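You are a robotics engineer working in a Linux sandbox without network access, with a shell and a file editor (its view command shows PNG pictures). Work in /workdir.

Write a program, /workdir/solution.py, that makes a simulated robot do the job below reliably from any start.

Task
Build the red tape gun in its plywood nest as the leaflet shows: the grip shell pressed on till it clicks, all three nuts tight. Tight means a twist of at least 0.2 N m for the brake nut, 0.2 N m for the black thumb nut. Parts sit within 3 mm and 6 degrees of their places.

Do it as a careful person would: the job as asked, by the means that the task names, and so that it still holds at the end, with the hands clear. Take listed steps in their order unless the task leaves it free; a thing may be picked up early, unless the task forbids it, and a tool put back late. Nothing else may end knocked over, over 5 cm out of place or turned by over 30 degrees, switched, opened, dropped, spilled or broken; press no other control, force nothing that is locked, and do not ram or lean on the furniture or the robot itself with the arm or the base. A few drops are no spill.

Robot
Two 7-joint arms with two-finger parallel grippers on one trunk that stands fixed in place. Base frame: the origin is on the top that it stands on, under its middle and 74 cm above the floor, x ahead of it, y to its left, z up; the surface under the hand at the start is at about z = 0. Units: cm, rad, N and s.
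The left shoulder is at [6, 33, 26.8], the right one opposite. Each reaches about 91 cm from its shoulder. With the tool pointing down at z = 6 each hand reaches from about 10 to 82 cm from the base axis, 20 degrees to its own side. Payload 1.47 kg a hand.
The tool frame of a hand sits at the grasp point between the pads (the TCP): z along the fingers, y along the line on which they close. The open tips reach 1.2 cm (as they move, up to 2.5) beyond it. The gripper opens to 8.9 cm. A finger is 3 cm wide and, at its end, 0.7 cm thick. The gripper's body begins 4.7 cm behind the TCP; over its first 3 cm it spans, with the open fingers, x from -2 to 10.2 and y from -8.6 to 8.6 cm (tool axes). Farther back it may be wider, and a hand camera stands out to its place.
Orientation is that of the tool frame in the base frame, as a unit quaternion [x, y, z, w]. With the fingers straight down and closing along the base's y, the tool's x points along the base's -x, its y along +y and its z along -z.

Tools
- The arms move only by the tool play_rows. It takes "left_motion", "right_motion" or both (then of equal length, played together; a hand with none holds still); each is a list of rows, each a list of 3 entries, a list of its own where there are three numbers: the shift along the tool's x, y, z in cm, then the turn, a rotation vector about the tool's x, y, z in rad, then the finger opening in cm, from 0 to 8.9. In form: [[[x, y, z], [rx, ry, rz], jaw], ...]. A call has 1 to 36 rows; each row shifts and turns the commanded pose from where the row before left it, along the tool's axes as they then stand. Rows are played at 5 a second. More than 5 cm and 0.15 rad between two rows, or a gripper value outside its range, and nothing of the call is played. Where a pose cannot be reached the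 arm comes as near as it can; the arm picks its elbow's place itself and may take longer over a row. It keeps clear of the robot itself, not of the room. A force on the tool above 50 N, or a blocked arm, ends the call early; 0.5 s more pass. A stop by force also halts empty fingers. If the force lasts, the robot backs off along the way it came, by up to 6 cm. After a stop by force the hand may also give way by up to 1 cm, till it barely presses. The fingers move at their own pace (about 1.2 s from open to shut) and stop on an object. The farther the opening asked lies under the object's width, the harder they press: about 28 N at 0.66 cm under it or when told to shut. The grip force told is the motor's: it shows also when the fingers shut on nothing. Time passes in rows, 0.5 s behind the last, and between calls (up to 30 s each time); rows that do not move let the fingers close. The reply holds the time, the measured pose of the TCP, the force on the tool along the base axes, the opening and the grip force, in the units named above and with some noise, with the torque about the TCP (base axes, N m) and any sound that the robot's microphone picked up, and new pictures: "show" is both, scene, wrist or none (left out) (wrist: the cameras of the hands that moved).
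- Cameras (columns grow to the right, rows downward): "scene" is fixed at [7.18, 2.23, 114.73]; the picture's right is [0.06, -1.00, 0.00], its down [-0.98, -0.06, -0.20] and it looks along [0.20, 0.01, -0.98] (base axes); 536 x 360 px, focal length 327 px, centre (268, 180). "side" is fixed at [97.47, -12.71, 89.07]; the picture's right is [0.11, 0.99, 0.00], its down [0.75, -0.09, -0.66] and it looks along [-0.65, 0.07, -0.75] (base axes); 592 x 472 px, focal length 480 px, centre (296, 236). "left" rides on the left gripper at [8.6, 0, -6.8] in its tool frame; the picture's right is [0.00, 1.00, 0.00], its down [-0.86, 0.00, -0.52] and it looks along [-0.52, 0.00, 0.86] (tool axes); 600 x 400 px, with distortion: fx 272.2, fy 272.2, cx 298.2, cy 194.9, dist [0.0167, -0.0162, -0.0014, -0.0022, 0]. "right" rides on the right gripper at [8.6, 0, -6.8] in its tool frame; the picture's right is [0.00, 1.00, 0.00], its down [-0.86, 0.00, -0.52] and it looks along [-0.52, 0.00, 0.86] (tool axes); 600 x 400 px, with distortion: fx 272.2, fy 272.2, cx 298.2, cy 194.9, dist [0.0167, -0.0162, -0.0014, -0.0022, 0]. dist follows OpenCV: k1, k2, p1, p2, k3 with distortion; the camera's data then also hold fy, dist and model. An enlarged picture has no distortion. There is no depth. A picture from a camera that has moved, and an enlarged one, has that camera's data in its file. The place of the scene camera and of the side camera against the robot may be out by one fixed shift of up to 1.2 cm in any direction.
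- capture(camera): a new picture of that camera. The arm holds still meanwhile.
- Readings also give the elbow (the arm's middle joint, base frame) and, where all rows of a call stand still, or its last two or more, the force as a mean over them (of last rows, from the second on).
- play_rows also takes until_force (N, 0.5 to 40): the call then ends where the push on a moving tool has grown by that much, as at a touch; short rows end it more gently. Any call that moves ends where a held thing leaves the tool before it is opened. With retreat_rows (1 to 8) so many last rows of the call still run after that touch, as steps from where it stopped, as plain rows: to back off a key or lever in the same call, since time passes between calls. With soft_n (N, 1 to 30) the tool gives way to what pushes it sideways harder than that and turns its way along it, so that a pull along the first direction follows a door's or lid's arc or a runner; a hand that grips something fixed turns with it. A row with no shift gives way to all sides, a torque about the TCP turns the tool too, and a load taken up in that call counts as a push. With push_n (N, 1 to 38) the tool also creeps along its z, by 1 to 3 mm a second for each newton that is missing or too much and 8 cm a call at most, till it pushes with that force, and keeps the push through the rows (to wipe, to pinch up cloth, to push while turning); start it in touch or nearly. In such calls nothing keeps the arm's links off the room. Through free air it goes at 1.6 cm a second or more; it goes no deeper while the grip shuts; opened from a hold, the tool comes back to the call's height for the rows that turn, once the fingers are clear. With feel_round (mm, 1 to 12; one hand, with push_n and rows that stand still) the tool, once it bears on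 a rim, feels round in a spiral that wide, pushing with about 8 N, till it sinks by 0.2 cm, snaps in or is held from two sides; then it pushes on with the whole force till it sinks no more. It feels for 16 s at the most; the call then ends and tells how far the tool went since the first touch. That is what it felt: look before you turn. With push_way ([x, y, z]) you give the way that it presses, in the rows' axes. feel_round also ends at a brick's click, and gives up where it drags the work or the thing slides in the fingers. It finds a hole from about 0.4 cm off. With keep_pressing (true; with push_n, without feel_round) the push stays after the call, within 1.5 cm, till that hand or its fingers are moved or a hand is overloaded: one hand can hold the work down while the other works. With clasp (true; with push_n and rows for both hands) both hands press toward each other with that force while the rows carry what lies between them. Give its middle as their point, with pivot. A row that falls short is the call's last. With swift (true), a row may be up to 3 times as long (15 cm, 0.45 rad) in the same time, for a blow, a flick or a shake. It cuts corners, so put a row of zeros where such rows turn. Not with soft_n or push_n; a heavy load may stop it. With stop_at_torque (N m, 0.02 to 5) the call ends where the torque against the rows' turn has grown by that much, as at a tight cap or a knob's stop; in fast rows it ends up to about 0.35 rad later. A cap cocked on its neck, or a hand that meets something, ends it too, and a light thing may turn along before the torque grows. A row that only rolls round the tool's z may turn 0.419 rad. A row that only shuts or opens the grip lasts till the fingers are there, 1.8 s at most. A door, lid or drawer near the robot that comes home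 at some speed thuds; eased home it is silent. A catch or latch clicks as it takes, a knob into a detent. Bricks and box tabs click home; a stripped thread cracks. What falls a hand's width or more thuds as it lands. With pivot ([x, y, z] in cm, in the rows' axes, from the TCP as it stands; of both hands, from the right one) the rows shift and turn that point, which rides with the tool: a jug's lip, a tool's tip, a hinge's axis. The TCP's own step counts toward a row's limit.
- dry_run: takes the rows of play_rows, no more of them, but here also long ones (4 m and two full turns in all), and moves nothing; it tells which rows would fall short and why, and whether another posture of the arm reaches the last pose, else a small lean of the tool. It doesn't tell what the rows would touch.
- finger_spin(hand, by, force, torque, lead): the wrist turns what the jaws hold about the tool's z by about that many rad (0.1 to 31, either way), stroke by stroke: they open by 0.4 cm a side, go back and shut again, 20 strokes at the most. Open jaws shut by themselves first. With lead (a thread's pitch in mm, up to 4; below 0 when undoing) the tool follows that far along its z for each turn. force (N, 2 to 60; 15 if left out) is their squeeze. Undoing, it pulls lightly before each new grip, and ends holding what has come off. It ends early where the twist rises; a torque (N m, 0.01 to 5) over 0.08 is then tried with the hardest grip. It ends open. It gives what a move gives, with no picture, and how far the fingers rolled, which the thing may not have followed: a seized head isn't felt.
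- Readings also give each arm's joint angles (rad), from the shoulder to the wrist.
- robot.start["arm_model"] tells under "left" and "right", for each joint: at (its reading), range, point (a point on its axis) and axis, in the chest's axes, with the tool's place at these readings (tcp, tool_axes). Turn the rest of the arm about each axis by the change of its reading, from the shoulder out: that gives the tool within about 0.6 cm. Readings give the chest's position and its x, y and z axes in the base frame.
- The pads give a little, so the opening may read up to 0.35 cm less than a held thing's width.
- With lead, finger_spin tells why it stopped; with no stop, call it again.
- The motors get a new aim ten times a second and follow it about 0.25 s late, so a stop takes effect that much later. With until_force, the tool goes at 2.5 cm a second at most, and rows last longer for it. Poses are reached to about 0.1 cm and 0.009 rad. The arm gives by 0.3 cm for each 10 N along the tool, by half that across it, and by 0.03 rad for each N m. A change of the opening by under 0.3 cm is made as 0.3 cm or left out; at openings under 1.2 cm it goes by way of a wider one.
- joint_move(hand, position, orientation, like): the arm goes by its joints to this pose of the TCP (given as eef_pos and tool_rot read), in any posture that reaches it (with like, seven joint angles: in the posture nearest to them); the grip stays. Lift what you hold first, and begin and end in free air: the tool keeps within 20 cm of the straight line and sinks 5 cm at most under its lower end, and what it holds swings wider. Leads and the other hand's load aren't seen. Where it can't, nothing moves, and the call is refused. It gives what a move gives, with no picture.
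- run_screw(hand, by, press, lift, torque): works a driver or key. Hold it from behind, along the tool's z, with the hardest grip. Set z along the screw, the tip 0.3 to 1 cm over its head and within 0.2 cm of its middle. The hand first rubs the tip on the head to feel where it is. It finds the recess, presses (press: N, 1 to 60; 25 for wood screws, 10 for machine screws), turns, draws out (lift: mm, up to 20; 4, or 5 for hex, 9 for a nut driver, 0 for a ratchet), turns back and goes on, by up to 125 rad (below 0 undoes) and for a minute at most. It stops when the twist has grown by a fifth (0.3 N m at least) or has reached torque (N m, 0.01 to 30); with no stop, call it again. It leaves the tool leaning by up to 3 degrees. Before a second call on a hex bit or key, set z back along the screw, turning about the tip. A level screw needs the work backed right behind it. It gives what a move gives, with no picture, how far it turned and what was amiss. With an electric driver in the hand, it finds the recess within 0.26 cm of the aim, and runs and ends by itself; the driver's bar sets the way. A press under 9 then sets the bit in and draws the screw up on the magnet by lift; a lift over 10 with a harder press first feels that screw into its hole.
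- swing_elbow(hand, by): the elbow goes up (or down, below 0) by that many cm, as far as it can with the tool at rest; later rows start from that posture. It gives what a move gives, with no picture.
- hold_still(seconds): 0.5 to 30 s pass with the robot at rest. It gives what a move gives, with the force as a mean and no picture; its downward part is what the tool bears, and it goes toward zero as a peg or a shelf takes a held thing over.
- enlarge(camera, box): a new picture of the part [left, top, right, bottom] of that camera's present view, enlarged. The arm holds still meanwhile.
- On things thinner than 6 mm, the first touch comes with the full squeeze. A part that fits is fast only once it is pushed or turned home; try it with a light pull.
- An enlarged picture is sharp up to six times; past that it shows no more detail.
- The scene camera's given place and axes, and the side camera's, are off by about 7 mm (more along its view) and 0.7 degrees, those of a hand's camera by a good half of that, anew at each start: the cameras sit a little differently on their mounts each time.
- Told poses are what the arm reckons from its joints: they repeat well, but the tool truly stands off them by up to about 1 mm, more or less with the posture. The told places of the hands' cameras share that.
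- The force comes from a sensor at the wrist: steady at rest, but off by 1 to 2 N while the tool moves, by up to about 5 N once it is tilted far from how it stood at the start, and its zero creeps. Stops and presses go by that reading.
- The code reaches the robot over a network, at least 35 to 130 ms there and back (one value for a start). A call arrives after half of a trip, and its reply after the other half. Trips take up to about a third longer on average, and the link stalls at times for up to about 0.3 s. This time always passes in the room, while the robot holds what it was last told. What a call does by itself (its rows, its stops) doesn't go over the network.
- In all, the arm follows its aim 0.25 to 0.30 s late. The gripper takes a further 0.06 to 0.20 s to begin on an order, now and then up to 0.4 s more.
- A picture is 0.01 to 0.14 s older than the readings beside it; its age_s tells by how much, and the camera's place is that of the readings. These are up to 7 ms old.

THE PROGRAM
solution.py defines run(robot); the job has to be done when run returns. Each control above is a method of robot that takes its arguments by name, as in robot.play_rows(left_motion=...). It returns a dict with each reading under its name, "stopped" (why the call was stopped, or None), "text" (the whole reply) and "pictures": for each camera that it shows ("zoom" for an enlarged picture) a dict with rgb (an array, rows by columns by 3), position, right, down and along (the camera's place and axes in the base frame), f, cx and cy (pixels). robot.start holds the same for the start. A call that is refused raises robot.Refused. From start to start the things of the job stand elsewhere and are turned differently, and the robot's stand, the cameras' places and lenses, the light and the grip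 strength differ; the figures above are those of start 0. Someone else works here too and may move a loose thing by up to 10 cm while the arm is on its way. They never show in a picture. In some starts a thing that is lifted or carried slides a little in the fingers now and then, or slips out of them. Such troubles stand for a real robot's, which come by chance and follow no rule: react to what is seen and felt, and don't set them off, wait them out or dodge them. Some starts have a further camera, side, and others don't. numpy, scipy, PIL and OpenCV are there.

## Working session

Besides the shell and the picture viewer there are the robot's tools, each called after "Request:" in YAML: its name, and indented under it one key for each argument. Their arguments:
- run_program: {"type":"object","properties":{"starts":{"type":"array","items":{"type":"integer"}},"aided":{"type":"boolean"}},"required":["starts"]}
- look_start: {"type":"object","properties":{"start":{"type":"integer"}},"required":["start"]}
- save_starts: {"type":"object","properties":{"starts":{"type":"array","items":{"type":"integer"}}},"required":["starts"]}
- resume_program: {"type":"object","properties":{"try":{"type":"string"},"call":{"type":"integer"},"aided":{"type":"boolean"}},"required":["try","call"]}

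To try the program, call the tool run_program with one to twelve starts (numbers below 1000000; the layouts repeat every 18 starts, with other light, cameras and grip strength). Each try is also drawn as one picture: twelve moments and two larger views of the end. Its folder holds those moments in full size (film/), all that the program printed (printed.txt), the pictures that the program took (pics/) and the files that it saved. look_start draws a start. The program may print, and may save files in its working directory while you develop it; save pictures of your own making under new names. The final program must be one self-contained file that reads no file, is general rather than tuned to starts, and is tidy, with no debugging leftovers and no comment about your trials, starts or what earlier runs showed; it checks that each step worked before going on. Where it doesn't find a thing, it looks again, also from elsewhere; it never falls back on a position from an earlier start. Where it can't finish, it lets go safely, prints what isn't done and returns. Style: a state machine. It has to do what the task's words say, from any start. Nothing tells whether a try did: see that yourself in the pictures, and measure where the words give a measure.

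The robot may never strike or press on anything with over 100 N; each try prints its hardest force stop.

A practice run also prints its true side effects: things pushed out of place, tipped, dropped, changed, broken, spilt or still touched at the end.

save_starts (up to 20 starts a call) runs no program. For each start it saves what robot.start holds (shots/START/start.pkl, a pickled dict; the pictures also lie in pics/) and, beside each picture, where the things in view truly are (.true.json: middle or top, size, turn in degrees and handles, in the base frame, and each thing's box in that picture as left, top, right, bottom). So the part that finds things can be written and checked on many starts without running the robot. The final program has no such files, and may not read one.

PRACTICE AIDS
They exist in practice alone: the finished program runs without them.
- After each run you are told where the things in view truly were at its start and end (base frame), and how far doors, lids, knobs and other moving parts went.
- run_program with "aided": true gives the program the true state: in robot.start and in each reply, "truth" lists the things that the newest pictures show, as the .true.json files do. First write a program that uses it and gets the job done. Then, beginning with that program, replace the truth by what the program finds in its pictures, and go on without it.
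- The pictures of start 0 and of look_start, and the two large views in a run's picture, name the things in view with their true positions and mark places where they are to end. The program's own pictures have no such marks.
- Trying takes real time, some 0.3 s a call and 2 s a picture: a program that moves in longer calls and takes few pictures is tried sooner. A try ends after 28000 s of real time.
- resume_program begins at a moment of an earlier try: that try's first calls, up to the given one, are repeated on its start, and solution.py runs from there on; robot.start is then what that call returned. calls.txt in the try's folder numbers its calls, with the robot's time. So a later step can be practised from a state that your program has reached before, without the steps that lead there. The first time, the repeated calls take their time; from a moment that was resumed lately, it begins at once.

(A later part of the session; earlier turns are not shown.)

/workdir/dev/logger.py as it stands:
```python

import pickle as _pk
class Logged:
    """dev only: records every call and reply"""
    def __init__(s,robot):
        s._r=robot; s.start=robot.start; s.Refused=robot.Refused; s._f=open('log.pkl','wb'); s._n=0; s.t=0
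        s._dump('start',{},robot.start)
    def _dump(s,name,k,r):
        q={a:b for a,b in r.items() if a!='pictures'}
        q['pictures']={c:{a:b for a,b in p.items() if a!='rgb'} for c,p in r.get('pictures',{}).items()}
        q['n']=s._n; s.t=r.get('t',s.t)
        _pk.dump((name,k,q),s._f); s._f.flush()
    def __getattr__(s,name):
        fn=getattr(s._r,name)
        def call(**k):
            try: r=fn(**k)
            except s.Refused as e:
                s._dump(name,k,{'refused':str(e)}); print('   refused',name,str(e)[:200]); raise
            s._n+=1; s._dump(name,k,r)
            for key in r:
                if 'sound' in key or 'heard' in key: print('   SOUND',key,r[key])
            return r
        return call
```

```bash
cd /workdir && cat dev/src/30_view.py dev/src/35_fit.py dev/src/37_search.py
```

```text
# ---------------------------------------------------------------- pictures and edge fitting

REDNESS = np.array([1.0, -1.5, 0.5])
DIRECTIONS = 8


def in_sight(points, eye, things):
    """Which points are not behind one of the things, as seen from eye."""
    seen = np.ones(len(points), bool)
    rays = unit(points - eye)
    for thing in things:
        near = seen & (np.linalg.norm(np.cross(rays, thing.centre - eye), axis=1) < thing.kind.radius)
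        if near.any():
            back = inverse(thing.where)
            seen[near] = ~thing.kind.shape.hides(place(back, points[near]), place(back, eye))
    return seen


class View:
    """An undistorted picture, the pose of its camera, and the hand and things that may stand in its way."""

    def __init__(self, picture, camera, hand, things):
        self.camera, self.hand, self.things = camera, hand, things
        self.focal = picture["f"]
        self.centre = np.array([picture["cx"], picture["cy"]]) - 0.5
        self.rgb = cv2.GaussianBlur(picture["rgb"].astype(np.float32), (0, 0), 0.9)
        sharp = self.rgb - 0.6 * cv2.GaussianBlur(self.rgb, (0, 0), 2.5)
        self.slopes = (cv2.Sobel(sharp, -1, 1, 0, scale=0.125), cv2.Sobel(sharp, -1, 0, 1, scale=0.125))
        self.noise = max(0.2, float(np.median(np.linalg.norm(self.slopes[0][::3, ::3], axis=2))))
        self.responses = {}

    def tints(self):
        """Per pixel: the hue, the saturation and the brightness against the grey table."""
        logs = np.log(self.rgb + 8.0)
        chroma = np.stack([logs[..., 0] - logs[..., 2], 2 * logs[..., 1] - logs[..., 0] - logs[..., 2]], -1)
        chroma *= np.float32([1.0, 0.577])
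        grey = np.linalg.norm(chroma, axis=2) < 0.25
        if grey.any():
            chroma -= np.median(chroma[grey], axis=0)
        light = logs.mean(2)
        hue = (np.arctan2(chroma[..., 1], chroma[..., 0]) + 1.5) % FULL_TURN - 1.5
        return hue, np.linalg.norm(chroma, axis=2), light - np.median(light)

    def edge_field(self):
        """Per pixel: an edge's strength (0 to 1), and that times the cosine and sine of twice its direction."""
        uu, uv, vv = ((a * b).sum(2) for a, b in itertools.combinations_with_replacement(self.slopes, 2))
        return np.array([uu + vv, uu - vv, 2 * uv]) / (uu + vv + (3 * self.noise) ** 2)

    def unexplained(self, floor):
        """Per pixel: 0 where a known thing shows, else 1; of things no higher than floor, only the rims count."""
        mask = np.ones(self.rgb.shape[:2], np.float32)
        for thing in (self.hand, *self.things):
            for hull in thing.kind.shape.hulls:
                points = place(thing.where, hull)
                outline = cv2.convexHull(np.clip(self.project(points), -5000, 5000).astype(np.int32))
                cv2.polylines(mask, [outline], True, 0.0, 7)
                if points[:, 2].max() > floor:
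                    cv2.fillConvexPoly(mask, outline, 0.0)
        return mask

    def edge_response(self, pixels, normals, tolerance):
        """How much more than round about there is an edge of these normals within tolerance (px) of the pixels."""
        size = max(1, round(tolerance))
        if size not in self.responses:
            _, cosine, sine = self.edge_field
            disc = cv2.getStructuringElement(cv2.MORPH_ELLIPSE, (2 * size - 1, 2 * size - 1))
            layers = []
            for angle in np.arange(DIRECTIONS) * FULL_TURN / DIRECTIONS:
                layer = cv2.dilate(np.maximum(0, cosine * math.cos(angle) + sine * math.sin(angle)) ** 2, disc)
                layer -= cv2.blur(layer, (6 * size + 9, 6 * size + 9))
                layers.append(np.pad(np.round(100 * layer).astype(np.int8), 1))
            self.responses[size] = np.array(layers)
        layers = self.responses[size]
        direction = np.round(np.arctan2(normals[:, 1], normals[:, 0]) * DIRECTIONS / math.pi).astype(int) % DIRECTIONS
        index = np.clip(pixels + 1.5, 0, np.array(layers.shape[:0:-1]) - 1).astype(int)
        return layers[direction, index[..., 1], index[..., 0]] * np.float32(0.01)

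    def project(self, points):
        local = place(inverse(self.camera), points)
        return self.centre + self.focal * local[..., :2] / np.maximum(local[..., 2:], 0.5)

    def pixels_per_cm(self, point):
        return self.focal / max(1.0, float(place(inverse(self.camera), point)[2]))

    def contains(self, pixels, border=3):
        height, width = self.rgb.shape[:2]
        return ((pixels >= border) & (pixels < [width - border, height - border])).all(-1)

    def sees(self, points, skip=None):
        """Which points are in the picture and not behind anything other than the shape skip."""
        seen = self.contains(self.project(points))
        blockers = [thing for thing in (self.hand, *self.things) if thing.kind.shape is not skip]
        seen[seen] = in_sight(points[seen], self.camera[:3, 3], blockers)
        return seen

    def visible_edges(self, shape, where, blocked=True):
        """The shape's edge points that show (own frame), their pixels, picture normals and red marks."""
        eye = place(inverse(where), self.camera[:3, 3])
        points, tangents, red = shape.edges(eye)
        keep = ~shape.hides(points, eye)
        if blocked:
            keep &= self.sees(place(where, points), skip=shape)
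        points, tangents = points[keep], tangents[keep]
        pixels = self.project(place(where, points))
        along = unit(self.project(place(where, points + 0.01 * tangents)) - pixels)
        return points, pixels, along[:, ::-1] * [1, -1], red[keep]

    def sample(self, image, pixels):
        pixels = pixels.astype(np.float32)
        return cv2.remap(image, pixels[..., 0], pixels[..., 1], cv2.INTER_LINEAR,
                         borderMode=cv2.BORDER_REPLICATE)

    def edges_across(self, pixels, normals, red, reach, count=4):
        """The strongest picture edges along each normal: their offsets (px) and strengths (0 to 1)."""
        steps = np.arange(-math.ceil(reach) - 1, math.ceil(reach) + 2)
        line = pixels[:, None] + steps[:, None] * normals[:, None]
        aside = 1.5 * (normals[:, ::-1] * [1, -1])[:, None]
        du, dv = (sum(self.sample(slope, line + k * aside) for k in (-1, 0, 1)) / 3 for slope in self.slopes)
        nu, nv = normals[:, 0, None, None], normals[:, 1, None, None]
        rise = du * nu + dv * nv
        across = np.linalg.norm(rise, axis=2)
        level = across - np.linalg.norm(du * nv - dv * nu, axis=2)
        across[red] = level[red] = rise[red] @ REDNESS
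        before, here, after = across[:, :-2], across[:, 1:-1], across[:, 2:]
        level = np.where((here >= before) & (here > after), level[:, 1:-1], 0.0)
        level = np.where(level > np.maximum(self.noise, 0.12 * level.max(1, keepdims=True)), level, 0.0)
        offsets = steps[1:-1] + 0.5 * (before - after) / np.minimum(before - 2 * here + after, -1e-6)
        best = np.argsort(-level, axis=1)[:, :count]
        level = np.take_along_axis(level, best, 1)
        offsets = np.where(level > 0, np.take_along_axis(offsets, best, 1), 1e3)
        return offsets, level ** 2 / (level ** 2 + (3 * self.noise) ** 2)


class Match:
    """A shape's edges paired with the picture edges near them in one view."""

    def __init__(self, view, shape, where, reach):
        self.view = view
        self.points, self.pixels, self.normals, red = view.visible_edges(shape, where)
        self.scale = view.pixels_per_cm(place(where, shape.corners.mean(0)))
        if len(self.points):
            self.offsets, self.strengths = view.edges_across(self.pixels, self.normals, red,
                                                             max(3.0, reach * self.scale))

    def moved(self, where):
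        """How far (px) each edge point has gone along its normal with the shape at where."""
        return ((self.view.project(place(where, self.points)) - self.pixels) * self.normals).sum(1)

    def errors(self, moved, blur):
        """The offset of the likeliest picture edge of each point, and how far it is trusted."""
        misses = self.offsets - moved[:, None]
        trust = self.strengths / (1 + (misses / max(1.0, blur * self.scale)) ** 2) ** 2
        best = trust.argmax(1)[:, None]
        return np.take_along_axis(misses, best, 1)[:, 0], np.take_along_axis(trust, best, 1)[:, 0]


def adjust(views, shape, locate, spread, blurs, first=0.0):
    """Fit parameters (expected to be zero within spread) to a shape's edges in the views.

    locate(values, index) sets the camera of view index, if that is unknown too, and gives the shape's pose.
    The blurs (cm) tell from round to round how far off an edge may be. The second result is the share of
    the shape's edges that the pictures bear out.
    """
    spread = np.asarray(spread, float)
    values, nudges = first + np.zeros(len(spread)), 1e-5 * np.eye(len(spread))
    trusts = []
    for blur in blurs:
        matches = [Match(view, shape, locate(values, index), 3 * blur) for index, view in enumerate(views)]
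        seen = [(index, match) for index, match in enumerate(matches) if len(match.points)]
        slopes = {index: np.array([match.moved(locate(values + nudge, index)) for nudge in nudges]).T / 1e-5
                  for index, match in seen}
        step = np.zeros(len(spread))
        for _ in range(4):
            normal, pull, trusts = np.diag(spread ** -2), -values / spread ** 2, []
            for index, match in seen:
                moved = slopes[index] @ step
                miss, trust = match.errors(moved, blur)
                weight = trust / max(1.5, blur * match.scale) ** 2
                normal += slopes[index].T @ (weight[:, None] * slopes[index])
                pull += slopes[index].T @ (weight * (miss + moved))
                trusts.extend(trust)
            step = np.linalg.solve(normal, pull)
        values += step
    return values, float(np.sum(trusts)) / (len(trusts) + 15)


def fit(kind, where, views, spread, blurs=(0.2, 0.1, 0.05, 0.03), axes=None):
    """A thing's pose fitted to the views, and its score. It may shift along and turn about the given axes."""
    pivot = pose(None if axes is None else axes[:3, :3], place(where, kind.middle))
    within = inverse(pivot) @ where
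    values, score = adjust(views, kind.shape, lambda values, _: pivot @ twist(values) @ within, spread, blurs)
    return pivot @ twist(values) @ within, score


# ---------------------------------------------------------------- searching the views for a kind of thing

SEED_CELL = 0.4
STANDING = (0.3, 0.3, 0.03, 0.003, 0.003, 0.1)
LOOSE = (0.4, 0.4, 0.4, 0.15, 0.15, 0.15)


def seeds_for(kind, views, area, count):
    """The spots of the area (its two corners) where the views best show an unknown thing of the kind's colour.

    A thing has edges in several directions, unlike a shadow's border or the rim of the table.
    """
    xs, ys = (np.arange(low, high, SEED_CELL) for low, high in zip(*area))
    grid = np.stack(np.broadcast_arrays(xs[:, None], ys[None, :], kind.perch + kind.middle[2] + 0.3), -1)
    total, weight = np.zeros(grid.shape[:2]), np.full(grid.shape[:2], 0.3)
    spread = max(0.6, 0.45 * kind.radius) / SEED_CELL
    for view in views:
        pixels = view.project(grid)
        inside = view.contains(pixels)
        if inside.any():
            free = view.unexplained(0.0 if kind is BOARD else NEST_TOP)
            layers = np.dstack([np.ones_like(free), kind.colour.likeness(view), *view.edge_field]) * free[..., None]
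            layers = view.sample(cv2.blur(layers, (5, 5)), pixels) * inside[..., None]
            seen, colour, edges, cosine, sine = cv2.GaussianBlur(layers, (0, 0), spread).transpose(2, 0, 1)
            total += np.sqrt(colour * np.maximum(0.0, edges - np.hypot(cosine, sine) - 0.03 * seen))
            weight += seen
    level, seeds = total / weight, []
    while len(seeds) < count and level.max() > 0.02:
        seeds.append(grid.reshape(-1, 3)[level.argmax()] * [1, 1, 0])
        level[np.linalg.norm((grid - seeds[-1])[..., :2], axis=2) < max(2.2, kind.radius)] = 0.0
    return seeds


def best_pose(kind, rest, views, seed, reach, cell, yaws=None):
    """The best of the poses on a grid round seed, as (score, pose); rest is the pose at the origin."""
    steps = np.arange(-reach, reach + cell / 2, cell)
    offsets = np.array([(x, y, 0.0) for x in steps for y in steps])
    if yaws is None:
        period = kind.period if lean(rest) < 0.01 else FULL_TURN
        yaws = np.linspace(0, period, max(1, math.ceil(period * kind.radius / (1.5 * cell))), endpoint=False)
    best = (-1.0, None)
    for yaw in yaws:
        where = shift(*seed) @ turn(z=yaw) @ rest
        total, weight = np.zeros(len(offsets)), 30
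        for view in views:
            points, _, normals, _ = view.visible_edges(kind.shape, where)
            pick = np.linspace(0, len(points) - 1, min(len(points), 90)).astype(int)
            if len(pick) > 10:
                tolerance = 0.7 * cell * view.pixels_per_cm(seed)
                pixels = view.project(place(where, points[pick]) + offsets[:, None])
                total += view.edge_response(pixels, normals[pick], tolerance).sum(1)
                weight += len(pick)
        if total.max() / weight > best[0]:
            best = (total.max() / weight, shift(*offsets[total.argmax()]) @ where)
    return best


def has_its_colour(kind, where, views):
    """Whether as much of a thing's outline is filled with its kind's colour as should be."""
    points = place(where, kind.shape.inside)
    shares = [view.sample(kind.colour.likeness(view), view.project(points[view.sees(points, kind.shape)])[None])
              for view in views if view.sees(points, kind.shape).any()]
    return bool(shares) and kind.colour.share[0] <= np.mean(np.hstack(shares)) <= kind.colour.share[1]


def find_at(kind, views, seed, rests):
    """The best fit of a kind near seed in one of the rests, as (score, pose)."""
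    near = [view for view in views if view.contains(view.project(seed + UP), 10)]
    cell = 0.05 * kind.radius + 0.11
    trials = [best_pose(kind, rest, near, seed, 1.0 + 0.6 * kind.radius, cell) for rest in rests]
    best = (0.0, None)
    for score, where in sorted(trials, key=lambda trial: -trial[0])[:3]:
        if score > 0.1:
            spread = STANDING if lean(where) < 0.01 else LOOSE
            where, score = fit(kind, where, near, spread, (cell, 0.6 * cell, 0.09, 0.07))
            if score > best[0] and has_its_colour(kind, where, near):
                best = (score, where)
    return best


def fit_leaning(kind, where, views):
    """The best fit, as (score, pose), of a thing that may lean on something in a pose not far from where."""
    best = (0.0, where)
    for _ in range(3):
        thing, trials = Thing(kind, best[1]), []
        for axis in (np.zeros(2), *ring((0, 0), 0.25, 6)):
            tipped = shift(*thing.centre[:2]) @ kind.resting(turn(*axis) @ thing.where, thing.corners[:, 2].min())
            trials.append(fit(kind, tipped, views, LOOSE, (0.4, 0.25, 0.15, 0.09, 0.07))[::-1])
        better = max(trials, key=lambda trial: trial[0])
        if better[0] < best[0] + 0.02:
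            break
        best = better
    return best[0], shift(z=max(0.0, -Thing(kind, best[1]).corners[:, 2].min())) @ best[1]


def calibrate(views, frame, mount):
    """The camera's true mount and the frame's pose that fit views from several sides, and the fit's score."""
    targets = []
    for view in views:
        _, where = best_pose(FRAME, turn(z=heading(frame)), [view], frame[:3, 3], 2.5, 0.3, (-0.03, 0.0, 0.03))
        where, _ = fit(FRAME, frame if where is None else where, [view], [1, 1, 1, 0.02, 0.02, 0.03],
                       (0.4, 0.25, 0.15, 0.08))
        targets.append(view.project(place(where, FRAME.shape.corners)))
    spread = np.array([1.0, 1.0, 0.03, 0.002, 0.002, 0.05, 0.6, 0.6, 0.6, 0.012, 0.012, 0.012])

    def locate(values, index):
        views[index].camera = views[index].hand.where @ mount @ twist(values[6:])
        return frame @ twist(values[:6])

    def misses(values):
        corners = [place(locate(values, index), FRAME.shape.corners) for index in range(len(views))]
        pixels = [view.project(points) - target for view, points, target in zip(views, corners, targets)]
        return np.r_[np.ravel(pixels) / 10, values / spread]

    first = least_squares(misses, np.zeros(12), loss="soft_l1", x_scale=spread).x
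    values, score = adjust(views, FRAME.shape, locate, spread, (0.15, 0.08, 0.05, 0.03), first)
    return mount @ twist(values[6:]), frame @ twist(values[:6]), score
```

```bash
cd /workdir && cat dev/build.py; ls dev dev/mains dev/exp; cat dev/mains/dev*.py 2>/dev/null | head -150; cat dev/calls.py dev/t_plan.py dev/rv.py
```

```text
"""build.py -> final; build.py dev [resume=PATH.pkl] [stop=EXPR] [patch=CODE] [recover=0]"""
import sys,glob,os,base64
src=''.join(open(f).read() for f in sorted(glob.glob('/workdir/dev/src/*.py')))
if len(sys.argv)>1:
    o=dict(a.split('=',1) for a in sys.argv[2:])
    res=base64.b64encode(open(glob.glob(o['resume'])[0],'rb').read()).decode() if 'resume' in o else ''
    src+=f"\nRESUME={res!r}\nRECOVER={o.get('recover','1')}\nSTOP=lambda job,name: {o.get('stop','False')}\ndef PATCH(job): {o.get('patch','pass')}\n"
    if 'extra' in o: src+=open(o['extra']).read()
    src+=open('/workdir/dev/logger.py').read()+'\n'+open(f'/workdir/dev/mains/{sys.argv[1]}.py').read()
compile(src,'solution.py','exec')
open('/workdir/solution.py','w').write(src); print(len(src.splitlines()),'lines')
dev:
big.pkl
build.py
calls.py
cams9.pkl
exp
guide_pose.pkl
kin_test.py
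lib.py
logger.py
m_frame.py
m_frame2.py
m_frame3.py
m_frame4.py
m_p2.py
m_parts.py
mains
meas.py
mont.py
pio.py
poses.pkl
rv.py
src
src_016
src_019
stats.py
sub.py
sv.py
t_big.py
t_drop.py
t_frame.py
t_guide.py
t_parts.py
t_plan.py
t_seed.py
t_stats.py
t_sum.py
x0.py
xf.npy
xf2.npy

dev/exp:
hop.py
thin.py

dev/mains:
dev.py
probe.py
survey.py

import pickle, time, io, base64, os, traceback
np.set_printoptions(suppress=True,linewidth=200,precision=3)
G=globals()
class P(pickle.Pickler):
    def persistent_id(s,o):
        if isinstance(o,Logged): return ('robot',)
        if isinstance(o,type) and G.get(o.__name__) is o and o.__module__==Job.__module__: return ('g',o.__name__)
        if isinstance(o,Kind):
            for k,v in G.items():
                if v is o: return ('g',k)
        if isinstance(o,np.ndarray) and o.ndim==3 and o.dtype==np.uint8: return ('z',o.shape)
class U(pickle.Unpickler):
    def persistent_load(s,p): return s.robot if p[0]=='robot' else G[p[1]] if p[0]=='g' else np.zeros(p[1],np.uint8)
NOW={'state':'','n':0,'view':0}
_vi=View.__init__
def _v(self,picture,*a):
    _vi(self,picture,*a); self.raw=picture; self.no=NOW['view']; NOW['view']+=1
    with open('views.pkl','ab') as f:
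        pickle.dump(dict(no=self.no,state=NOW['n'],f=picture['f'],cx=picture['cx'],cy=picture['cy'],camera=self.camera,tool=self.hand.where,
                     width=NOW.get('width',8.9)),f)
View.__init__=_v
_bv=Bench.view
def bv(s,arm,pts): NOW['width']=arm.width; return _bv(s,arm,pts)
Bench.view=bv
_fit=fit
def fit(kind,where,views,spread,blurs=(0.2,0.1,0.05,0.03),axes=None):
    w,sc=_fit(kind,where,views,spread,blurs,axes)
    if spread is ON_PIN: NOW.setdefault('pin',[]).append((sc,w,views))
    elif NOW['state'] not in QUIET:
        R=np.eye(3) if axes is None else axes[:3,:3]
        d=R.T@(place(w,kind.middle)-place(where,kind.middle)); r=R.T@where[:3,:3]@rotation_between(where,w)
        print(f'   fit {kind.name} v{views[0].no} s={sc:.2f} d={d.round(2)} r={r.round(3)}')
        overlay(kind,w,views[0])
    return w,sc
def overlay(kind,w,v):
        im=np.clip(255*(v.raw['rgb']/255.)**0.7,0,255).astype(np.uint8)[:,:,::-1].copy() if not hasattr(v,'im') else v.im
        for u,vv in v.visible_edges(kind.shape,w)[1]: cv2.circle(im,(int(round(u*16)),int(round(vv*16))),10,(0,255,0) if kind is not FRAME else (255,255,0),-1,cv2.LINE_AA,4)
        cv2.putText(im,f"v{v.no} {NOW['state']}",(3,14),0,.5,(0,255,255),1); v.im=im; cv2.imwrite(f'fit_{v.no:03d}.jpg',im)
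_sp=Job.sight_placed
def sp(j):
    NOW['pin']=[]; r=_sp(j); P=NOW.pop('pin'); w=j.part.where
    if P and P[-1][2]:
        overlay(j.part.kind,w,P[-1][2][0]); overlay(j.part.kind,w,P[-1][2][-1])
        print(f"   fit {j.part.kind.name} v{P[-1][2][0].no} s={max([p[0] for p in P if p[1] is w]+[0]):.2f} d={(w-j.seat)[:3,3].round(2)} r=[{lean(w):.3f}] all:",' '.join(f'{p[0]:.2f}@{p[1][2,3]-j.seat[2,3]:.1f}' for p in sorted(P,key=lambda p:-p[0])[:6]))
    return r
Job.sight_placed=sp
_ap=Job.approach
def approach(j):
    r=_ap(j)
    if r==j.locate: p=j.pick; print(f'   pick {j.arm.hand} w={p.grip.width:.2f} tilt={p.tilt:.2f} aside={p.aside:.2f} overlap={p.overlap:.2f} tcp={p.tool[:3,3].round(1)} -> {j.after_grasp.__name__}')
    return r
Job.approach=approach
_fh=Arm.feel_for_hole
def fh(s,w):
    a=s.tool[:3,3].copy(); _fh(s,w); print('   FEEL moved',(s.tool[:3,3]-a).round(2),'in tool axes',((s.tool[:3,3]-a)@s.tool[:3,:3]).round(2),s._stop)
Arm.feel_for_hole=fh
_rd=Arm.read
def rd(s,reply):
    s._stop=(reply.get('stopped') or '')[:110]; _rd(s,reply)
    if 'fingers rolled' in reply: print('   spin',reply['fingers rolled'],s.tool[:3,3].round(2),s._stop)
    elif NOW['state']=='snap' and s.force[2]>4: print('   press',s.tool[2,3],s.force)
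    return reply
Arm.read=rd
QUIET=('find_frame','calibrate','take_stock','seek')
_follow=Arm.follow
def follow(s,wp,step=4.0,**o):
    r=_follow(s,wp,step,**o)
    if NOW['state'] in ('engage','lower','set_down','nudge') or r:
        print(f'   mv {s.hand[0]} to z={wp[-1][2,3]:.2f} err={(s.tool[:3,3]-wp[-1][:3,3]).round(2)} rot={(wp[-1][:3,:3]@rotation_between(wp[-1],s.tool)).round(3)} F={s.force} w={s.width} {"TOUCH" if r and "as much as was asked" in r else r or ""}')
    return r
Arm.follow=follow
_search=Finder.search
def search(s,kind,*a):
    t=time.process_time(); p=_search(s,kind,*a); print('   search',kind.name,None if p is None else (place(p,kind.middle).round(1),round(lean(p),2)),round(time.process_time()-t)); return p
Finder.search=search
_conf=Finder.confirm
def conf(s,kind,w):
    t=time.process_time(); r=_conf(s,kind,w); print('   confirm',kind.name,w.round(1),round(r[0],2),r[1] is not None and (place(r[1],kind.middle).round(1),r[1][2,:3].round(2)),f"v{NOW['view']-1} {time.process_time()-t:.0f}s"); return r
Finder.confirm=conf
_cal=calibrate
def calibrate(views,frame,mount):
    m,w,sc=_cal(views,frame,mount); print('   calib',len(views),(inverse(CAMERA_MOUNT)@m)[:3,3].round(2),rotation_between(CAMERA_MOUNT,m).round(3),w[:3,3].round(2),round(heading(w),4),round(sc,2)); return m,w,sc
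def run(robot):
    import sys
    out=sys.stdout; sys.stdout=open('out.txt','w')
    try: run2(robot)
    except Exception: traceback.print_exc(file=sys.stdout); print('CRASH')
    sys.stdout.close(); sys.stdout=out
    print(''.join([l[:160].rstrip()+'\n' for l in open('out.txt') if l.startswith(('TROUBLE','CRASH','The tape','Not done','In doubt'))][-8:]),'last:',NOW['state'],NOW['n'])
def run2(robot):
    robot=Logged(robot)
    if RESUME:
        u=U(io.BytesIO(base64.b64decode(RESUME))); u.robot=robot; job,name,robot._n=u.load(); state=getattr(job,name)
        r=robot.hold_still(seconds=0.5)
        PATCH(job)
        for a in job.bench.arms: a.read(r)
    else:
        job=Job(robot); state=job.start
    while state:
        name=state.__name__; NOW['state']=name; NOW['n']=robot._n
        with open(f'st_{robot._n:04d}_{name}.pkl','wb') as f: P(f).dump((job,name,robot._n))
        print(f'[{robot._n} t={robot.t} cpu={time.process_time():.0f}] {name} {job.step.kind.name if job.done<len(STEPS) else ""}',flush=True)
        if STOP(job,name): break
        try: state=state()
        except (Trouble,robot.Refused) as e:
            print('TROUBLE',job.step.kind.name if job.done<len(STEPS) else '',name,str(e)[:110])
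            if not RECOVER: break
            state=job.after_trouble(state,e)
import sys,pickle,numpy as np
np.set_printoptions(suppress=True,linewidth=200,precision=2)
def log(run):
    L=[]; f=open(f'{run}/log.pkl','rb')
    while True:
        try: L.append(pickle.load(f))
        except EOFError: return L
if __name__=='__main__':
    run,a,b=sys.argv[1],int(sys.argv[2]),int(sys.argv[3])
    for name,k,q in log(run):
        if a<q.get('n',-1)<=b:
            h=k.get('hand') or k.get('camera') or ('left' if 'left_motion' in k else 'right')
            if name=='dry_run': print(q['n'],name,h,len(k[h+'_motion']),q['text'][:int(sys.argv[4]) if len(sys.argv)>4 else 100].replace('\n',' | ')); continue
            if h+'_eef_pos' not in q: print(q['n'],name); continue
            rows=k.get(h+'_motion')
            print(q['n'],name,h,f"t={q['t']}",len(rows) if rows else '',{x:y for x,y in k.items() if 'motion' not in x and x not in('show','hand')},q[h+'_eef_pos'],'F',q[h+'_force'],'w',q[h+'_gripper_width'],'g',q[h+'_grip_force'],'el',q[h+'_elbow'],(q.get('stopped') or '')[:150],q.get('heard',''))
exec(open('/workdir/dev/rv.py').read())
import time
def pdesc(j,arm,p,st):
    g,rest=table_rest(j.part.kind,p.grip,p.hold)
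    return (f'  {arm.hand} w={p.grip.width:.2f} tilt={p.tilt:.2f} aside={p.aside:.2f} overlap={p.overlap:.2f} back={(-p.tool[:3,2]).round(2)} camdir={p.tool[:3,0].round(2)} tcp={p.tool[:3,3].round(1)} wind={arm.polar(p.tool)[3]:.2f} disc={arm.discomfort(p.tool):.1f} -> {st.__name__} grade {g}')
def show(j,n=4):
    t=time.time()
    for arm,p,st in itertools.islice(j.plans(),n): print(pdesc(j,arm,p,st),f'{time.time()-t:.1f}s')
if __name__=='__main__':
    j=rstate(sys.argv[1],int(sys.argv[2]),'approach'); print(j.part.kind.name,j.part.centre,j.part.where[:3,:3].round(2).tolist(),len(j.failed_picks)); show(j,int(sys.argv[3]))
exec(open('/workdir/dev/lib.py').read())
import pickle,io
np.set_printoptions(suppress=True,linewidth=200,precision=3)
def rviews(run):
    D=[]; f=open(f'{run}/views.pkl','rb')
    while True:
        try: D.append(pickle.load(f))
        except EOFError: break
    files=sorted(glob.glob(f'{run}/pics/*_zoom.png'),key=lambda f:int(os.path.basename(f).split('_')[0]))
    files=files[len(files)-len(D):]
    for d,fn in zip(D,files): d['file']=fn
    return D
def rview(D,no,things=None,width=8.9):
    d=dict(D[no]); d['rgb']=cv2.imread(d['file'])[:,:,::-1].copy()
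    return View(d,d['camera'],Thing(gripper(round(d.get('width',width),1),False),d['tool']),things or [])
class U(pickle.Unpickler):
    def persistent_load(s,p): return None if p[0]=='robot' else globals()[p[1]] if p[0]=='g' else np.zeros(p[1],np.uint8)
def rstate(run,n,name='*'):
    return U(open(glob.glob(f'{run}/st_{n:04d}_{name}.pkl')[0],'rb')).load()[0]
```

```bash
cd /workdir && cat runs/023_start16/out.txt | cut -c1-220 | head -150
```

```text
[0 t=0.0 cpu=1] start grip shell
[2 t=2.4 cpu=1] find_frame grip shell
[8 t=19.5 cpu=3] calibrate grip shell
   calib 5 [-0.02  0.05 -0.61] [-0.     0.    -0.006] [26.5  -2.73 -0.01] 0.0002 0.62
   calib 5 [0.   0.09 0.3 ] [ 0.005 -0.004 -0.004] [26.47 -2.72  0.  ] -0.0032 0.64
[42 t=79.4 cpu=5] take_stock grip shell
   search side plate (array([ 33.9, -24.3,   1.3]), 0.0) 2
   confirm tape roll [  3.  -14.7   2.4] 0.75 (array([  3.1, -14.7,   2.4]), array([-0., -0.,  1.])) v31 3s
   search tape roll (array([  3.1, -14.7,   2.4]), 0.0) 4
   confirm tape hub [15.1  3.3  2. ] 0.55 (array([15.1,  3.3,  2. ]), array([0., 0., 1.])) v34 4s
   search tape hub (array([15.1,  3.3,  2. ]), 0.0) 5
   confirm tape wiper [45.5 30.6  3.5] 0.74 (array([45.4, 31.9,  1. ]), array([-0.12,  0.97, -0.21])) v37 6s
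   search tape wiper (array([45.4, 31.9,  1. ]), 1.78) 20
   search brake pad (array([23.6, 39.6,  1.9]), 0.0) 0
   confirm brake nut [42.7 -7.1  0.7] 0.69 (array([42.8, -7.1,  0.7]), array([-0.,  0.,  1.])) v40 5s
   search brake nut (array([42.8, -7.1,  0.7]), 0.0) 6
   search brass washer (array([23. , 27.8,  1.9]), 0.0) 0
   search black thumb nut (array([ 20. , -42.4,   0.7]), 0.0) 0
   confirm black thumb nut [ 25.6 -13.4   0.8] 0.71 (array([ 25.6, -13.5,   0.7]), array([-0., -0.,  1.])) v43 4s
   search black thumb nut (array([ 25.6, -13.5,   0.7]), 0.0) 5
   search grip shell (array([ 17.9, -30.6,   0.8]), 0.0) 1
   search spacer sleeve (array([17.2, 17.4,  2.6]), 0.0) 0
   confirm spacer sleeve [42.9 15.7  2.6] 0.85 (array([43. , 15.8,  2.6]), array([0., 0., 1.])) v46 5s
   search spacer sleeve (array([43. , 15.8,  2.6]), 0.0) 5
   confirm rubber roller [52.7 35.8  2.5] 0.77 (array([52.7, 35.8,  2.5]), array([ 0., -0.,  1.])) v49 3s
   search rubber roller (array([52.7, 35.8,  2.5]), 0.0) 4
   search tape guide (array([27.5, 32.6,  3.5]), 0.0) 2
   confirm brake spring [13.7 24.7  0.6] 0.67 (array([13.8, 24.6,  0.6]), array([0., 0., 1.])) v52 2s
   search brake spring (array([13.8, 24.6,  0.6]), 0.0) 2
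[196 t=399.2 cpu=69] choose_part grip shell
[196 t=399.2 cpu=69] approach grip shell
   pick left w=3.40 tilt=-0.00 aside=1.00 overlap=1.12 tcp=[ 22.5 -29.9   2.8] -> set_down
[200 t=415.8 cpu=69] locate grip shell
   fit grip shell v53 s=0.39 d=[0.05 0.01 0.01] r=[-0.     0.    -0.002]
   fit grip shell v54 s=0.34 d=[ 0.05  0.01 -0.  ] r=[-0.    -0.     0.001]
[203 t=417.1 cpu=69] grasp grip shell
[207 t=423.6 cpu=69] set_down grip shell
   fit grip shell v55 s=0.03 d=[ 0.01 -0.   -0.  ] r=[-0.001 -0.     0.002]
   fit grip shell v55 s=0.07 d=[ 0.92 -0.01 -0.54] r=[-0.001 -0.022  0.008]
   mv l to z=4.34 err=[-0.08  0.03  0.01] rot=[0.002 0.002 0.002] F=[-0.1  0.4  0.6] w=3.4 
   mv l to z=2.74 err=[-0.09  0.04  0.09] rot=[0.    0.006 0.002] F=[0.1 0.1 1.1] w=3.4 TOUCH
   mv l to z=9.83 err=[0.01 0.01 0.01] rot=[ 0.002 -0.002 -0.   ] F=[-0.1  0.1  0. ] w=4.11 
[214 t=439.9 cpu=69] approach grip shell
   pick left w=3.40 tilt=0.00 aside=0.00 overlap=1.10 tcp=[56.  44.8  2.8] -> carry
[216 t=442.2 cpu=69] locate grip shell
   fit grip shell v56 s=0.27 d=[-0.11 -0.03  0.01] r=[-0.     0.    -0.027]
   fit grip shell v57 s=0.25 d=[-0.05  0.04  0.  ] r=[ 0.    -0.     0.008]
[219 t=443.6 cpu=69] grasp grip shell
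[223 t=449.9 cpu=69] carry grip shell
[225 t=456.3 cpu=69] align grip shell
   fit grip shell v58 s=0.30 d=[-0.03 -0.01 -0.03] r=[-0.005  0.001  0.001]
   fit grip shell v58 s=0.39 d=[ 0.09  0.03 -0.23] r=[-0.     0.028  0.005]
   fit frame v58 s=0.69 d=[-0.02  0.01 -0.  ] r=[-0.001 -0.    -0.   ]
   fit grip shell v60 s=0.39 d=[-0.01  0.    0.  ] r=[ 0.002 -0.001 -0.003]
   fit grip shell v60 s=0.40 d=[-0.01  0.    0.01] r=[ 0.006 -0.001 -0.003]
   fit frame v60 s=0.70 d=[0.01 0.04 0.  ] r=[-0.001 -0.001  0.001]
[232 t=460.0 cpu=70] engage grip shell
   mv l to z=5.45 err=[ 0.05 -0.02  0.98] rot=[ 0.002  0.    -0.   ] F=[-0.3 -0.2  0. ] w=3.4 TOUCH
   FEEL moved [-0.12  0.02 -0.71] in tool axes [-0.04  0.11  0.71] 
   fit grip shell v62 s=0.39 d=[-0.01 -0.01  0.01] r=[ 0.     0.    -0.002]
   fit grip shell v62 s=0.41 d=[ 0.1  -0.02 -0.11] r=[-0.001  0.012 -0.006]
[235 t=479.1 cpu=70] lower grip shell
   mv l to z=5.30 err=[-0.04  0.02  0.43] rot=[ 0.003 -0.003 -0.003] F=[ 1.7 -1.6  0.4] w=3.4 TOUCH
[236 t=480.4 cpu=70] let_go grip shell
[238 t=483.4 cpu=70] inspect grip shell
   fit grip shell v63 s=0.36 d=[-0.03  0.01  0.29] r=[0.026] all: 0.37@0.3 0.36@0.3 0.29@0.9
[244 t=489.3 cpu=70] snap grip shell
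   mv l to z=6.69 err=[ 0.04 -0.05  0.4 ] rot=[ 0.    -0.     0.005] F=[0.2 0.3 1.1] w=0.0 TOUCH
   press 7.08 [-1.9  2.1  8.3]
   press 7.07 [-2.9  3.8 15.6]
   press 7.06 [-5.6  6.8 24.3]
   SOUND heard snap
   press 6.93 [-7.1  6.8 28.2]
[252 t=503.5 cpu=70] inspect grip shell
   fit grip shell v65 s=0.42 d=[ 0.03 -0.01  0.1 ] r=[0.027] all: 0.42@0.1 0.41@0.1 0.26@0.9
[258 t=509.1 cpu=70] next_part grip shell
[258 t=509.1 cpu=70] choose_part tape wiper
[258 t=509.1 cpu=70] approach tape wiper
   pick left w=6.80 tilt=2.08 aside=-1.00 overlap=0.84 tcp=[45.5 32.1  2.9] -> set_down
[260 t=515.0 cpu=73] locate tape wiper
   fit tape wiper v67 s=0.69 d=[ 0.   -0.01 -0.02] r=[-0.002 -0.     0.005]
   fit tape wiper v68 s=0.60 d=[-0.01  0.   -0.  ] r=[-0.     0.    -0.002]
[263 t=516.4 cpu=73] grasp tape wiper
[267 t=523.2 cpu=73] set_down tape wiper
   fit tape wiper v69 s=0.71 d=[0.   0.01 0.01] r=[-0.    -0.001  0.004]
   fit tape wiper v69 s=0.69 d=[-0.03  0.03  0.05] r=[-0.002 -0.016  0.004]
   mv l to z=4.02 err=[0.02 0.02 0.02] rot=[ 0.001 -0.002 -0.002] F=[ 0.2  0.3 -0.1] w=6.73 
   mv l to z=2.42 err=[-0.02 -0.    0.06] rot=[ 0.001 -0.002 -0.002] F=[ 0.3  0.4 -0.3] w=6.73 
   mv l to z=9.45 err=[-0.02  0.05  0.03] rot=[0. 0. 0.] F=[ 0.1  0.1 -0.1] w=7.51 
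[273 t=536.0 cpu=73] seek tape wiper
   confirm tape wiper [ 17.  -21.2   0.4] 0.76 (array([ 17. , -21.2,   0.5]), array([-0.09,  1.  , -0.  ])) v75 6s
   search tape wiper (array([ 17. , -21.2,   0.5]), 1.57) 16
[297 t=587.7 cpu=90] approach tape wiper
   pick left w=5.00 tilt=-0.21 aside=0.00 overlap=0.52 tcp=[ 15.6 -21.2   2.8] -> set_down
[301 t=600.5 cpu=94] locate tape wiper
   fit tape wiper v76 s=0.64 d=[ 0.02 -0.04  0.02] r=[-0.     0.003 -0.001]
   fit tape wiper v77 s=0.68 d=[-0.03 -0.   -0.07] r=[-0.    -0.002 -0.002]
[304 t=601.9 cpu=94] grasp tape wiper
[308 t=608.6 cpu=94] set_down tape wiper
   fit tape wiper v78 s=0.77 d=[-0.03  0.03  0.04] r=[-0.002 -0.004 -0.001]
   fit tape wiper v78 s=0.77 d=[-0.03  0.03  0.04] r=[-0.002 -0.005 -0.001]
   mv l to z=4.40 err=[ 0.04 -0.04  0.04] rot=[ 0.001 -0.002 -0.006] F=[-0.2  0.5  0.3] w=5.0 
   mv l to z=2.80 err=[-0.01 -0.05  0.07] rot=[-0.001 -0.004 -0.004] F=[0.3 0.3 0.5] w=5.0 
   mv l to z=9.87 err=[0.05 0.03 0.03] rot=[ 0.002 -0.    -0.002] F=[-0.1  0.6  0.6] w=5.7 
[315 t=623.7 cpu=94] seek tape wiper
   confirm tape wiper [56.  44.8  0.4] 0.72 (array([56. , 44.9,  0.4]), array([-0.1,  1. , -0. ])) v84 6s
   search tape wiper (array([56. , 44.9,  0.4]), 1.57) 23
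[333 t=670.4 cpu=117] approach tape wiper
   pick left w=5.00 tilt=0.10 aside=0.00 overlap=0.98 tcp=[54.1 44.8  2.4] -> set_down
[335 t=681.4 cpu=119] locate tape wiper
   fit tape wiper v85 s=0.59 d=[ 0.01 -0.02 -0.01] r=[-0.    -0.001 -0.003]
   fit tape wiper v86 s=0.54 d=[-0.05 -0.02 -0.06] r=[-0.    -0.004 -0.   ]
[338 t=682.8 cpu=119] grasp tape wiper
[342 t=689.0 cpu=119] set_down tape wiper
   fit tape wiper v87 s=0.73 d=[-0.03  0.04  0.01] r=[-0.007  0.003  0.002]
   fit tape wiper v87 s=0.74 d=[-0.03  0.03  0.01] r=[-0.01   0.003  0.001]
   mv l to z=4.08 err=[-0.09  0.08 -0.03] rot=[0.    0.003 0.   ] F=[ 0.2  0.1 -0.2] w=5.0 
   mv l to z=2.48 err=[-0.04  0.07  0.04] rot=[0.    0.003 0.   ] F=[0.2 0.1 0.7] w=5.0 
   mv l to z=9.52 err=[-0.05  0.05 -0.07] rot=[0. 0. 0.] F=[-0.2 -0.1 -0.3] w=5.7 
[349 t=704.0 cpu=119] seek tape wiper
   confirm tape wiper [ 16.9 -21.2   0.4] 0.77 (array([ 17. , -21.2,   0.4]), array([-0.1,  1. , -0. ])) v93 7s
   search tape wiper (array([ 17. , -21.2,   0.4]), 1.57) 16
[374 t=757.1 cpu=136] approach tape wiper
   pick left w=5.00 tilt=0.10 aside=0.00 overlap=0.92 tcp=[ 17.  -19.2   2.5] -> set_down
[376 t=771.1 cpu=140] locate tape wiper
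   fit tape wiper v94 s=0.59 d=[-0.03  0.03 -0.04] r=[-0.003 -0.     0.001]
   fit tape wiper v95 s=0.63 d=[-0.03  0.01 -0.02] r=[-0.003  0.    -0.001]
[379 t=772.5 cpu=140] grasp tape wiper
[383 t=779.4 cpu=140] set_down tape wiper
   fit tape wiper v96 s=0.70 d=[0.02 0.03 0.01] r=[ 0.001  0.008 -0.003]
   fit tape wiper v96 s=0.71 d=[0.02 0.03 0.01] r=[ 0.001  0.008 -0.002]
   mv l to z=4.03 err=[-0.14 -0.02 -0.07] rot=[-0.002 -0.002  0.002] F=[ 0.1  0.  -0.2] w=5.0 
   mv l to z=2.43 err=[-0.08  0.05  0.03] rot=[-0.002 -0.004  0.004] F=[0.4 0.2 0.8] w=5.0 
   mv l to z=9.35 err=[-0.04  0.01 -0.03] rot=[0. 0. 0.] F=[-0.1 -0.2 -0.3] w=5.7 
[390 t=794.1 cpu=140] seek tape wiper
   confirm tape wiper [56.  44.9  0.4] 0.77 (array([56. , 44.9,  0.4]), array([-0.09,  1.  ,  0.  ])) v102 6s
   search tape wiper (array([56. , 44.9,  0.4]), 1.57) 16
[408 t=834.1 cpu=157] approach tape wiper
   pick left w=5.00 tilt=0.09 aside=0.00 overlap=0.92 tcp=[54.  44.9  2.5] -> set_down
[410 t=845.6 cpu=159] locate tape wiper
   fit tape wiper v103 s=0.63 d=[ 0.01 -0.   -0.04] r=[-0.    -0.002  0.001]
   fit tape wiper v104 s=0.61 d=[-0.06 -0.   -0.06] r=[ 0.    -0.003  0.001]
[413 t=847.0 cpu=159] grasp tape wiper
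[417 t=853.5 cpu=159] set_down tape wiper
   fit tape wiper v105 s=0.75 d=[0.03 0.02 0.01] r=[ 0.002  0.011 -0.003]
   fit tape wiper v105 s=0.75 d=[0.03 0.02 0.01] r=[ 0.003  0.011 -0.003]
   mv l to z=4.07 err=[ 0.05 -0.02 -0.13] rot=[ 0.006 -0.003  0.   ] F=[-0.2 -0.5  0. ] w=5.0 
   mv l to z=2.47 err=[ 0.03 -0.05  0.02] rot=[ 0.006 -0.003  0.   ] F=[-0.2  0.1  0.4] w=5.0 TOUCH
   mv l to z=9.49 err=[-0.01 -0.03  0.03] rot=[0. 0. 0.] F=[ 0.  -0.4  0.3] w=5.7 
[424 t=868.6 cpu=160] seek tape wiper
```

```bash
cd /workdir && python dev/t_plan.py runs/023_start16 258 8; python dev/t_plan.py runs/023_start16 297 8;  python dev/t_plan.py runs/023_start16 333 8; cat dev/t_drop.py
```

```text
tape wiper [45.388 31.895  0.978] [[0.52, 0.24, 0.82], [0.84, -0.01, -0.54], [-0.12, 0.97, -0.21]] 0
  left w=6.80 tilt=2.08 aside=-1.00 overlap=0.84 back=[-0.19  0.26  0.95] camdir=[ 0.83 -0.47  0.29] tcp=[45.5 32.1  2.9] wind=-0.25 disc=0.0 -> set_down grade 2 2.8s
tape wiper [ 17.04  -21.173   0.459] [[1.0, 0.09, 0.0], [0.0, -0.0, -1.0], [-0.09, 1.0, -0.0]] 0
  left w=5.00 tilt=3.35 aside=0.00 overlap=0.50 back=[ 0.3  -0.    0.96] camdir=[-0.96 -0.    0.3 ] tcp=[ 15.6 -21.2   2.8] wind=-1.49 disc=0.0 -> set_down grade 2 4.7s
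  left w=5.00 tilt=-0.21 aside=0.00 overlap=0.52 back=[ 0.3  -0.    0.96] camdir=[ 0.96  0.   -0.3 ] tcp=[ 15.6 -21.2   2.8] wind=1.65 disc=0.0 -> set_down grade 2 4.7s
  left w=5.00 tilt=3.35 aside=0.50 overlap=0.64 back=[ 0.3  -0.    0.96] camdir=[-0.96 -0.    0.3 ] tcp=[ 15.1 -21.2   2.8] wind=-1.48 disc=0.0 -> set_down grade 2 4.7s
  left w=5.00 tilt=-0.21 aside=-0.50 overlap=0.66 back=[ 0.3  -0.    0.96] camdir=[ 0.96  0.   -0.3 ] tcp=[ 15.1 -21.2   2.8] wind=1.66 disc=0.0 -> set_down grade 2 4.7s
  right w=5.00 tilt=-0.21 aside=0.00 overlap=0.52 back=[ 0.3  -0.    0.96] camdir=[ 0.96  0.   -0.3 ] tcp=[ 15.6 -21.2   2.8] wind=1.13 disc=0.9 -> set_down grade 2 4.7s
  right w=5.00 tilt=3.35 aside=0.00 overlap=0.50 back=[ 0.3  -0.    0.96] camdir=[-0.96 -0.    0.3 ] tcp=[ 15.6 -21.2   2.8] wind=-2.01 disc=0.9 -> set_down grade 2 4.7s
  right w=5.00 tilt=-0.21 aside=-0.50 overlap=0.66 back=[ 0.3  -0.    0.96] camdir=[ 0.96  0.   -0.3 ] tcp=[ 15.1 -21.2   2.8] wind=1.16 disc=1.0 -> set_down grade 2 4.7s
  right w=5.00 tilt=3.35 aside=0.50 overlap=0.64 back=[ 0.3  -0.    0.96] camdir=[-0.96 -0.    0.3 ] tcp=[ 15.1 -21.2   2.8] wind=-1.98 disc=1.0 -> set_down grade 2 4.7s
tape wiper [56.037 44.852  0.438] [[1.0, 0.1, 0.0], [0.0, 0.0, -1.0], [-0.1, 1.0, -0.0]] 0
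  left w=5.00 tilt=0.10 aside=0.00 overlap=0.98 back=[ 0. -0.  1.] camdir=[ 1.  0. -0.] tcp=[54.1 44.8  2.4] wind=0.01 disc=0.0 -> set_down grade 2 2.4s
  left w=5.00 tilt=0.10 aside=-0.50 overlap=0.98 back=[ 0. -0.  1.] camdir=[ 1.  0. -0.] tcp=[53.6 44.8  2.4] wind=0.01 disc=0.0 -> set_down grade 2 2.4s
  left w=5.00 tilt=0.10 aside=0.50 overlap=0.98 back=[ 0. -0.  1.] camdir=[ 1.  0. -0.] tcp=[54.6 44.8  2.4] wind=0.01 disc=0.0 -> set_down grade 2 2.4s
  left w=5.00 tilt=0.10 aside=-1.00 overlap=0.98 back=[ 0. -0.  1.] camdir=[ 1.  0. -0.] tcp=[53.1 44.8  2.4] wind=0.01 disc=0.0 -> set_down grade 2 2.4s
  left w=5.00 tilt=0.40 aside=0.00 overlap=0.54 back=[-0.3  -0.    0.96] camdir=[0.96 0.   0.3 ] tcp=[53.6 44.8  2.8] wind=0.01 disc=0.0 -> set_down grade 2 2.4s
  left w=5.00 tilt=-0.20 aside=0.00 overlap=0.54 back=[0.3  0.   0.96] camdir=[ 0.96  0.   -0.3 ] tcp=[54.6 44.8  2.8] wind=0.01 disc=0.0 -> set_down grade 2 2.4s
  left w=5.00 tilt=0.40 aside=0.50 overlap=0.68 back=[-0.3  -0.    0.96] camdir=[0.96 0.   0.3 ] tcp=[54.  44.8  2.8] wind=0.01 disc=0.0 -> set_down grade 2 2.4s
  left w=5.00 tilt=-0.20 aside=-0.50 overlap=0.68 back=[0.3  0.   0.96] camdir=[ 0.96  0.   -0.3 ] tcp=[54.1 44.8  2.8] wind=0.01 disc=0.0 -> set_down grade 2 2.4s
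exec(open('/workdir/dev/t_plan.py').read().split("if __name__")[0])
def load(run,n,name='seek'):
    j=rstate(run,n,name); j.failed_picks=[]; b=j.bench
    b.zones=[t for t in b.things if t.kind is NEXT_BENCH]; b.things[:]=[t for t in b.things if t.kind is not NEXT_BENCH]
    return j
def desc(k,r): return f'{r[0]:.2f} '+('' if r[1] is None else f'{place(r[1],k.middle).round(2)} up={r[1][2,:3].round(2)}')
if __name__=='__main__':
  for run,n,mid in (('runs/019_start6',343,(36.5,-26.1,2.3)),('runs/019_start3',254,(26,26.2,1)),('runs/019_start1',321,(35.5,-63.5,1))):
    j=load(run,n); D=rviews(run); j.bench.things.remove(j.part); k=j.part.kind
    nos=[d['no'] for d in D if d['state']==n]
    V=[rview(D,i,j.bench.things) for i in nos[:5]]
    t=time.time()
    for c in j.finder.candidates(k,V[:3],(np.array(mid[:2])-15,np.array(mid[:2])+15)): print('   cand',desc(k,c),round(time.time()-t))
    for a in (UPRIGHT,*k.attitudes): print('   att',desc(k,j.finder.match(k,V[3:],np.array(mid)*[1,1,0],[a])))
    t=time.time(); r=j.finder.identify(k,np.array(mid),V[3:]); print(run,k.name,desc(k,r),round(time.time()-t))
    j.part.where=r[1]; j.bench.things.append(j.part); j.failed_picks=[]
    t=time.time()
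    for arm,p,st in itertools.islice(j.plans(),6):
        g,rest=table_rest(k,p.grip,p.hold)
        print(f'  {arm.hand} w={p.grip.width:.2f} at={p.grip.axes[:2,3].round(1)} tilt={p.tilt:.2f} aside={p.aside:.2f} overlap={p.overlap:.2f} slope={math.pi-lean(p.tool):.2f} tcp={p.tool[:3,3].round(1)} head={heading(p.tool):.2f} -> {st.__name__} grade {g} lean {lean(rest):.2f} {time.time()-t:.1f}s')
```

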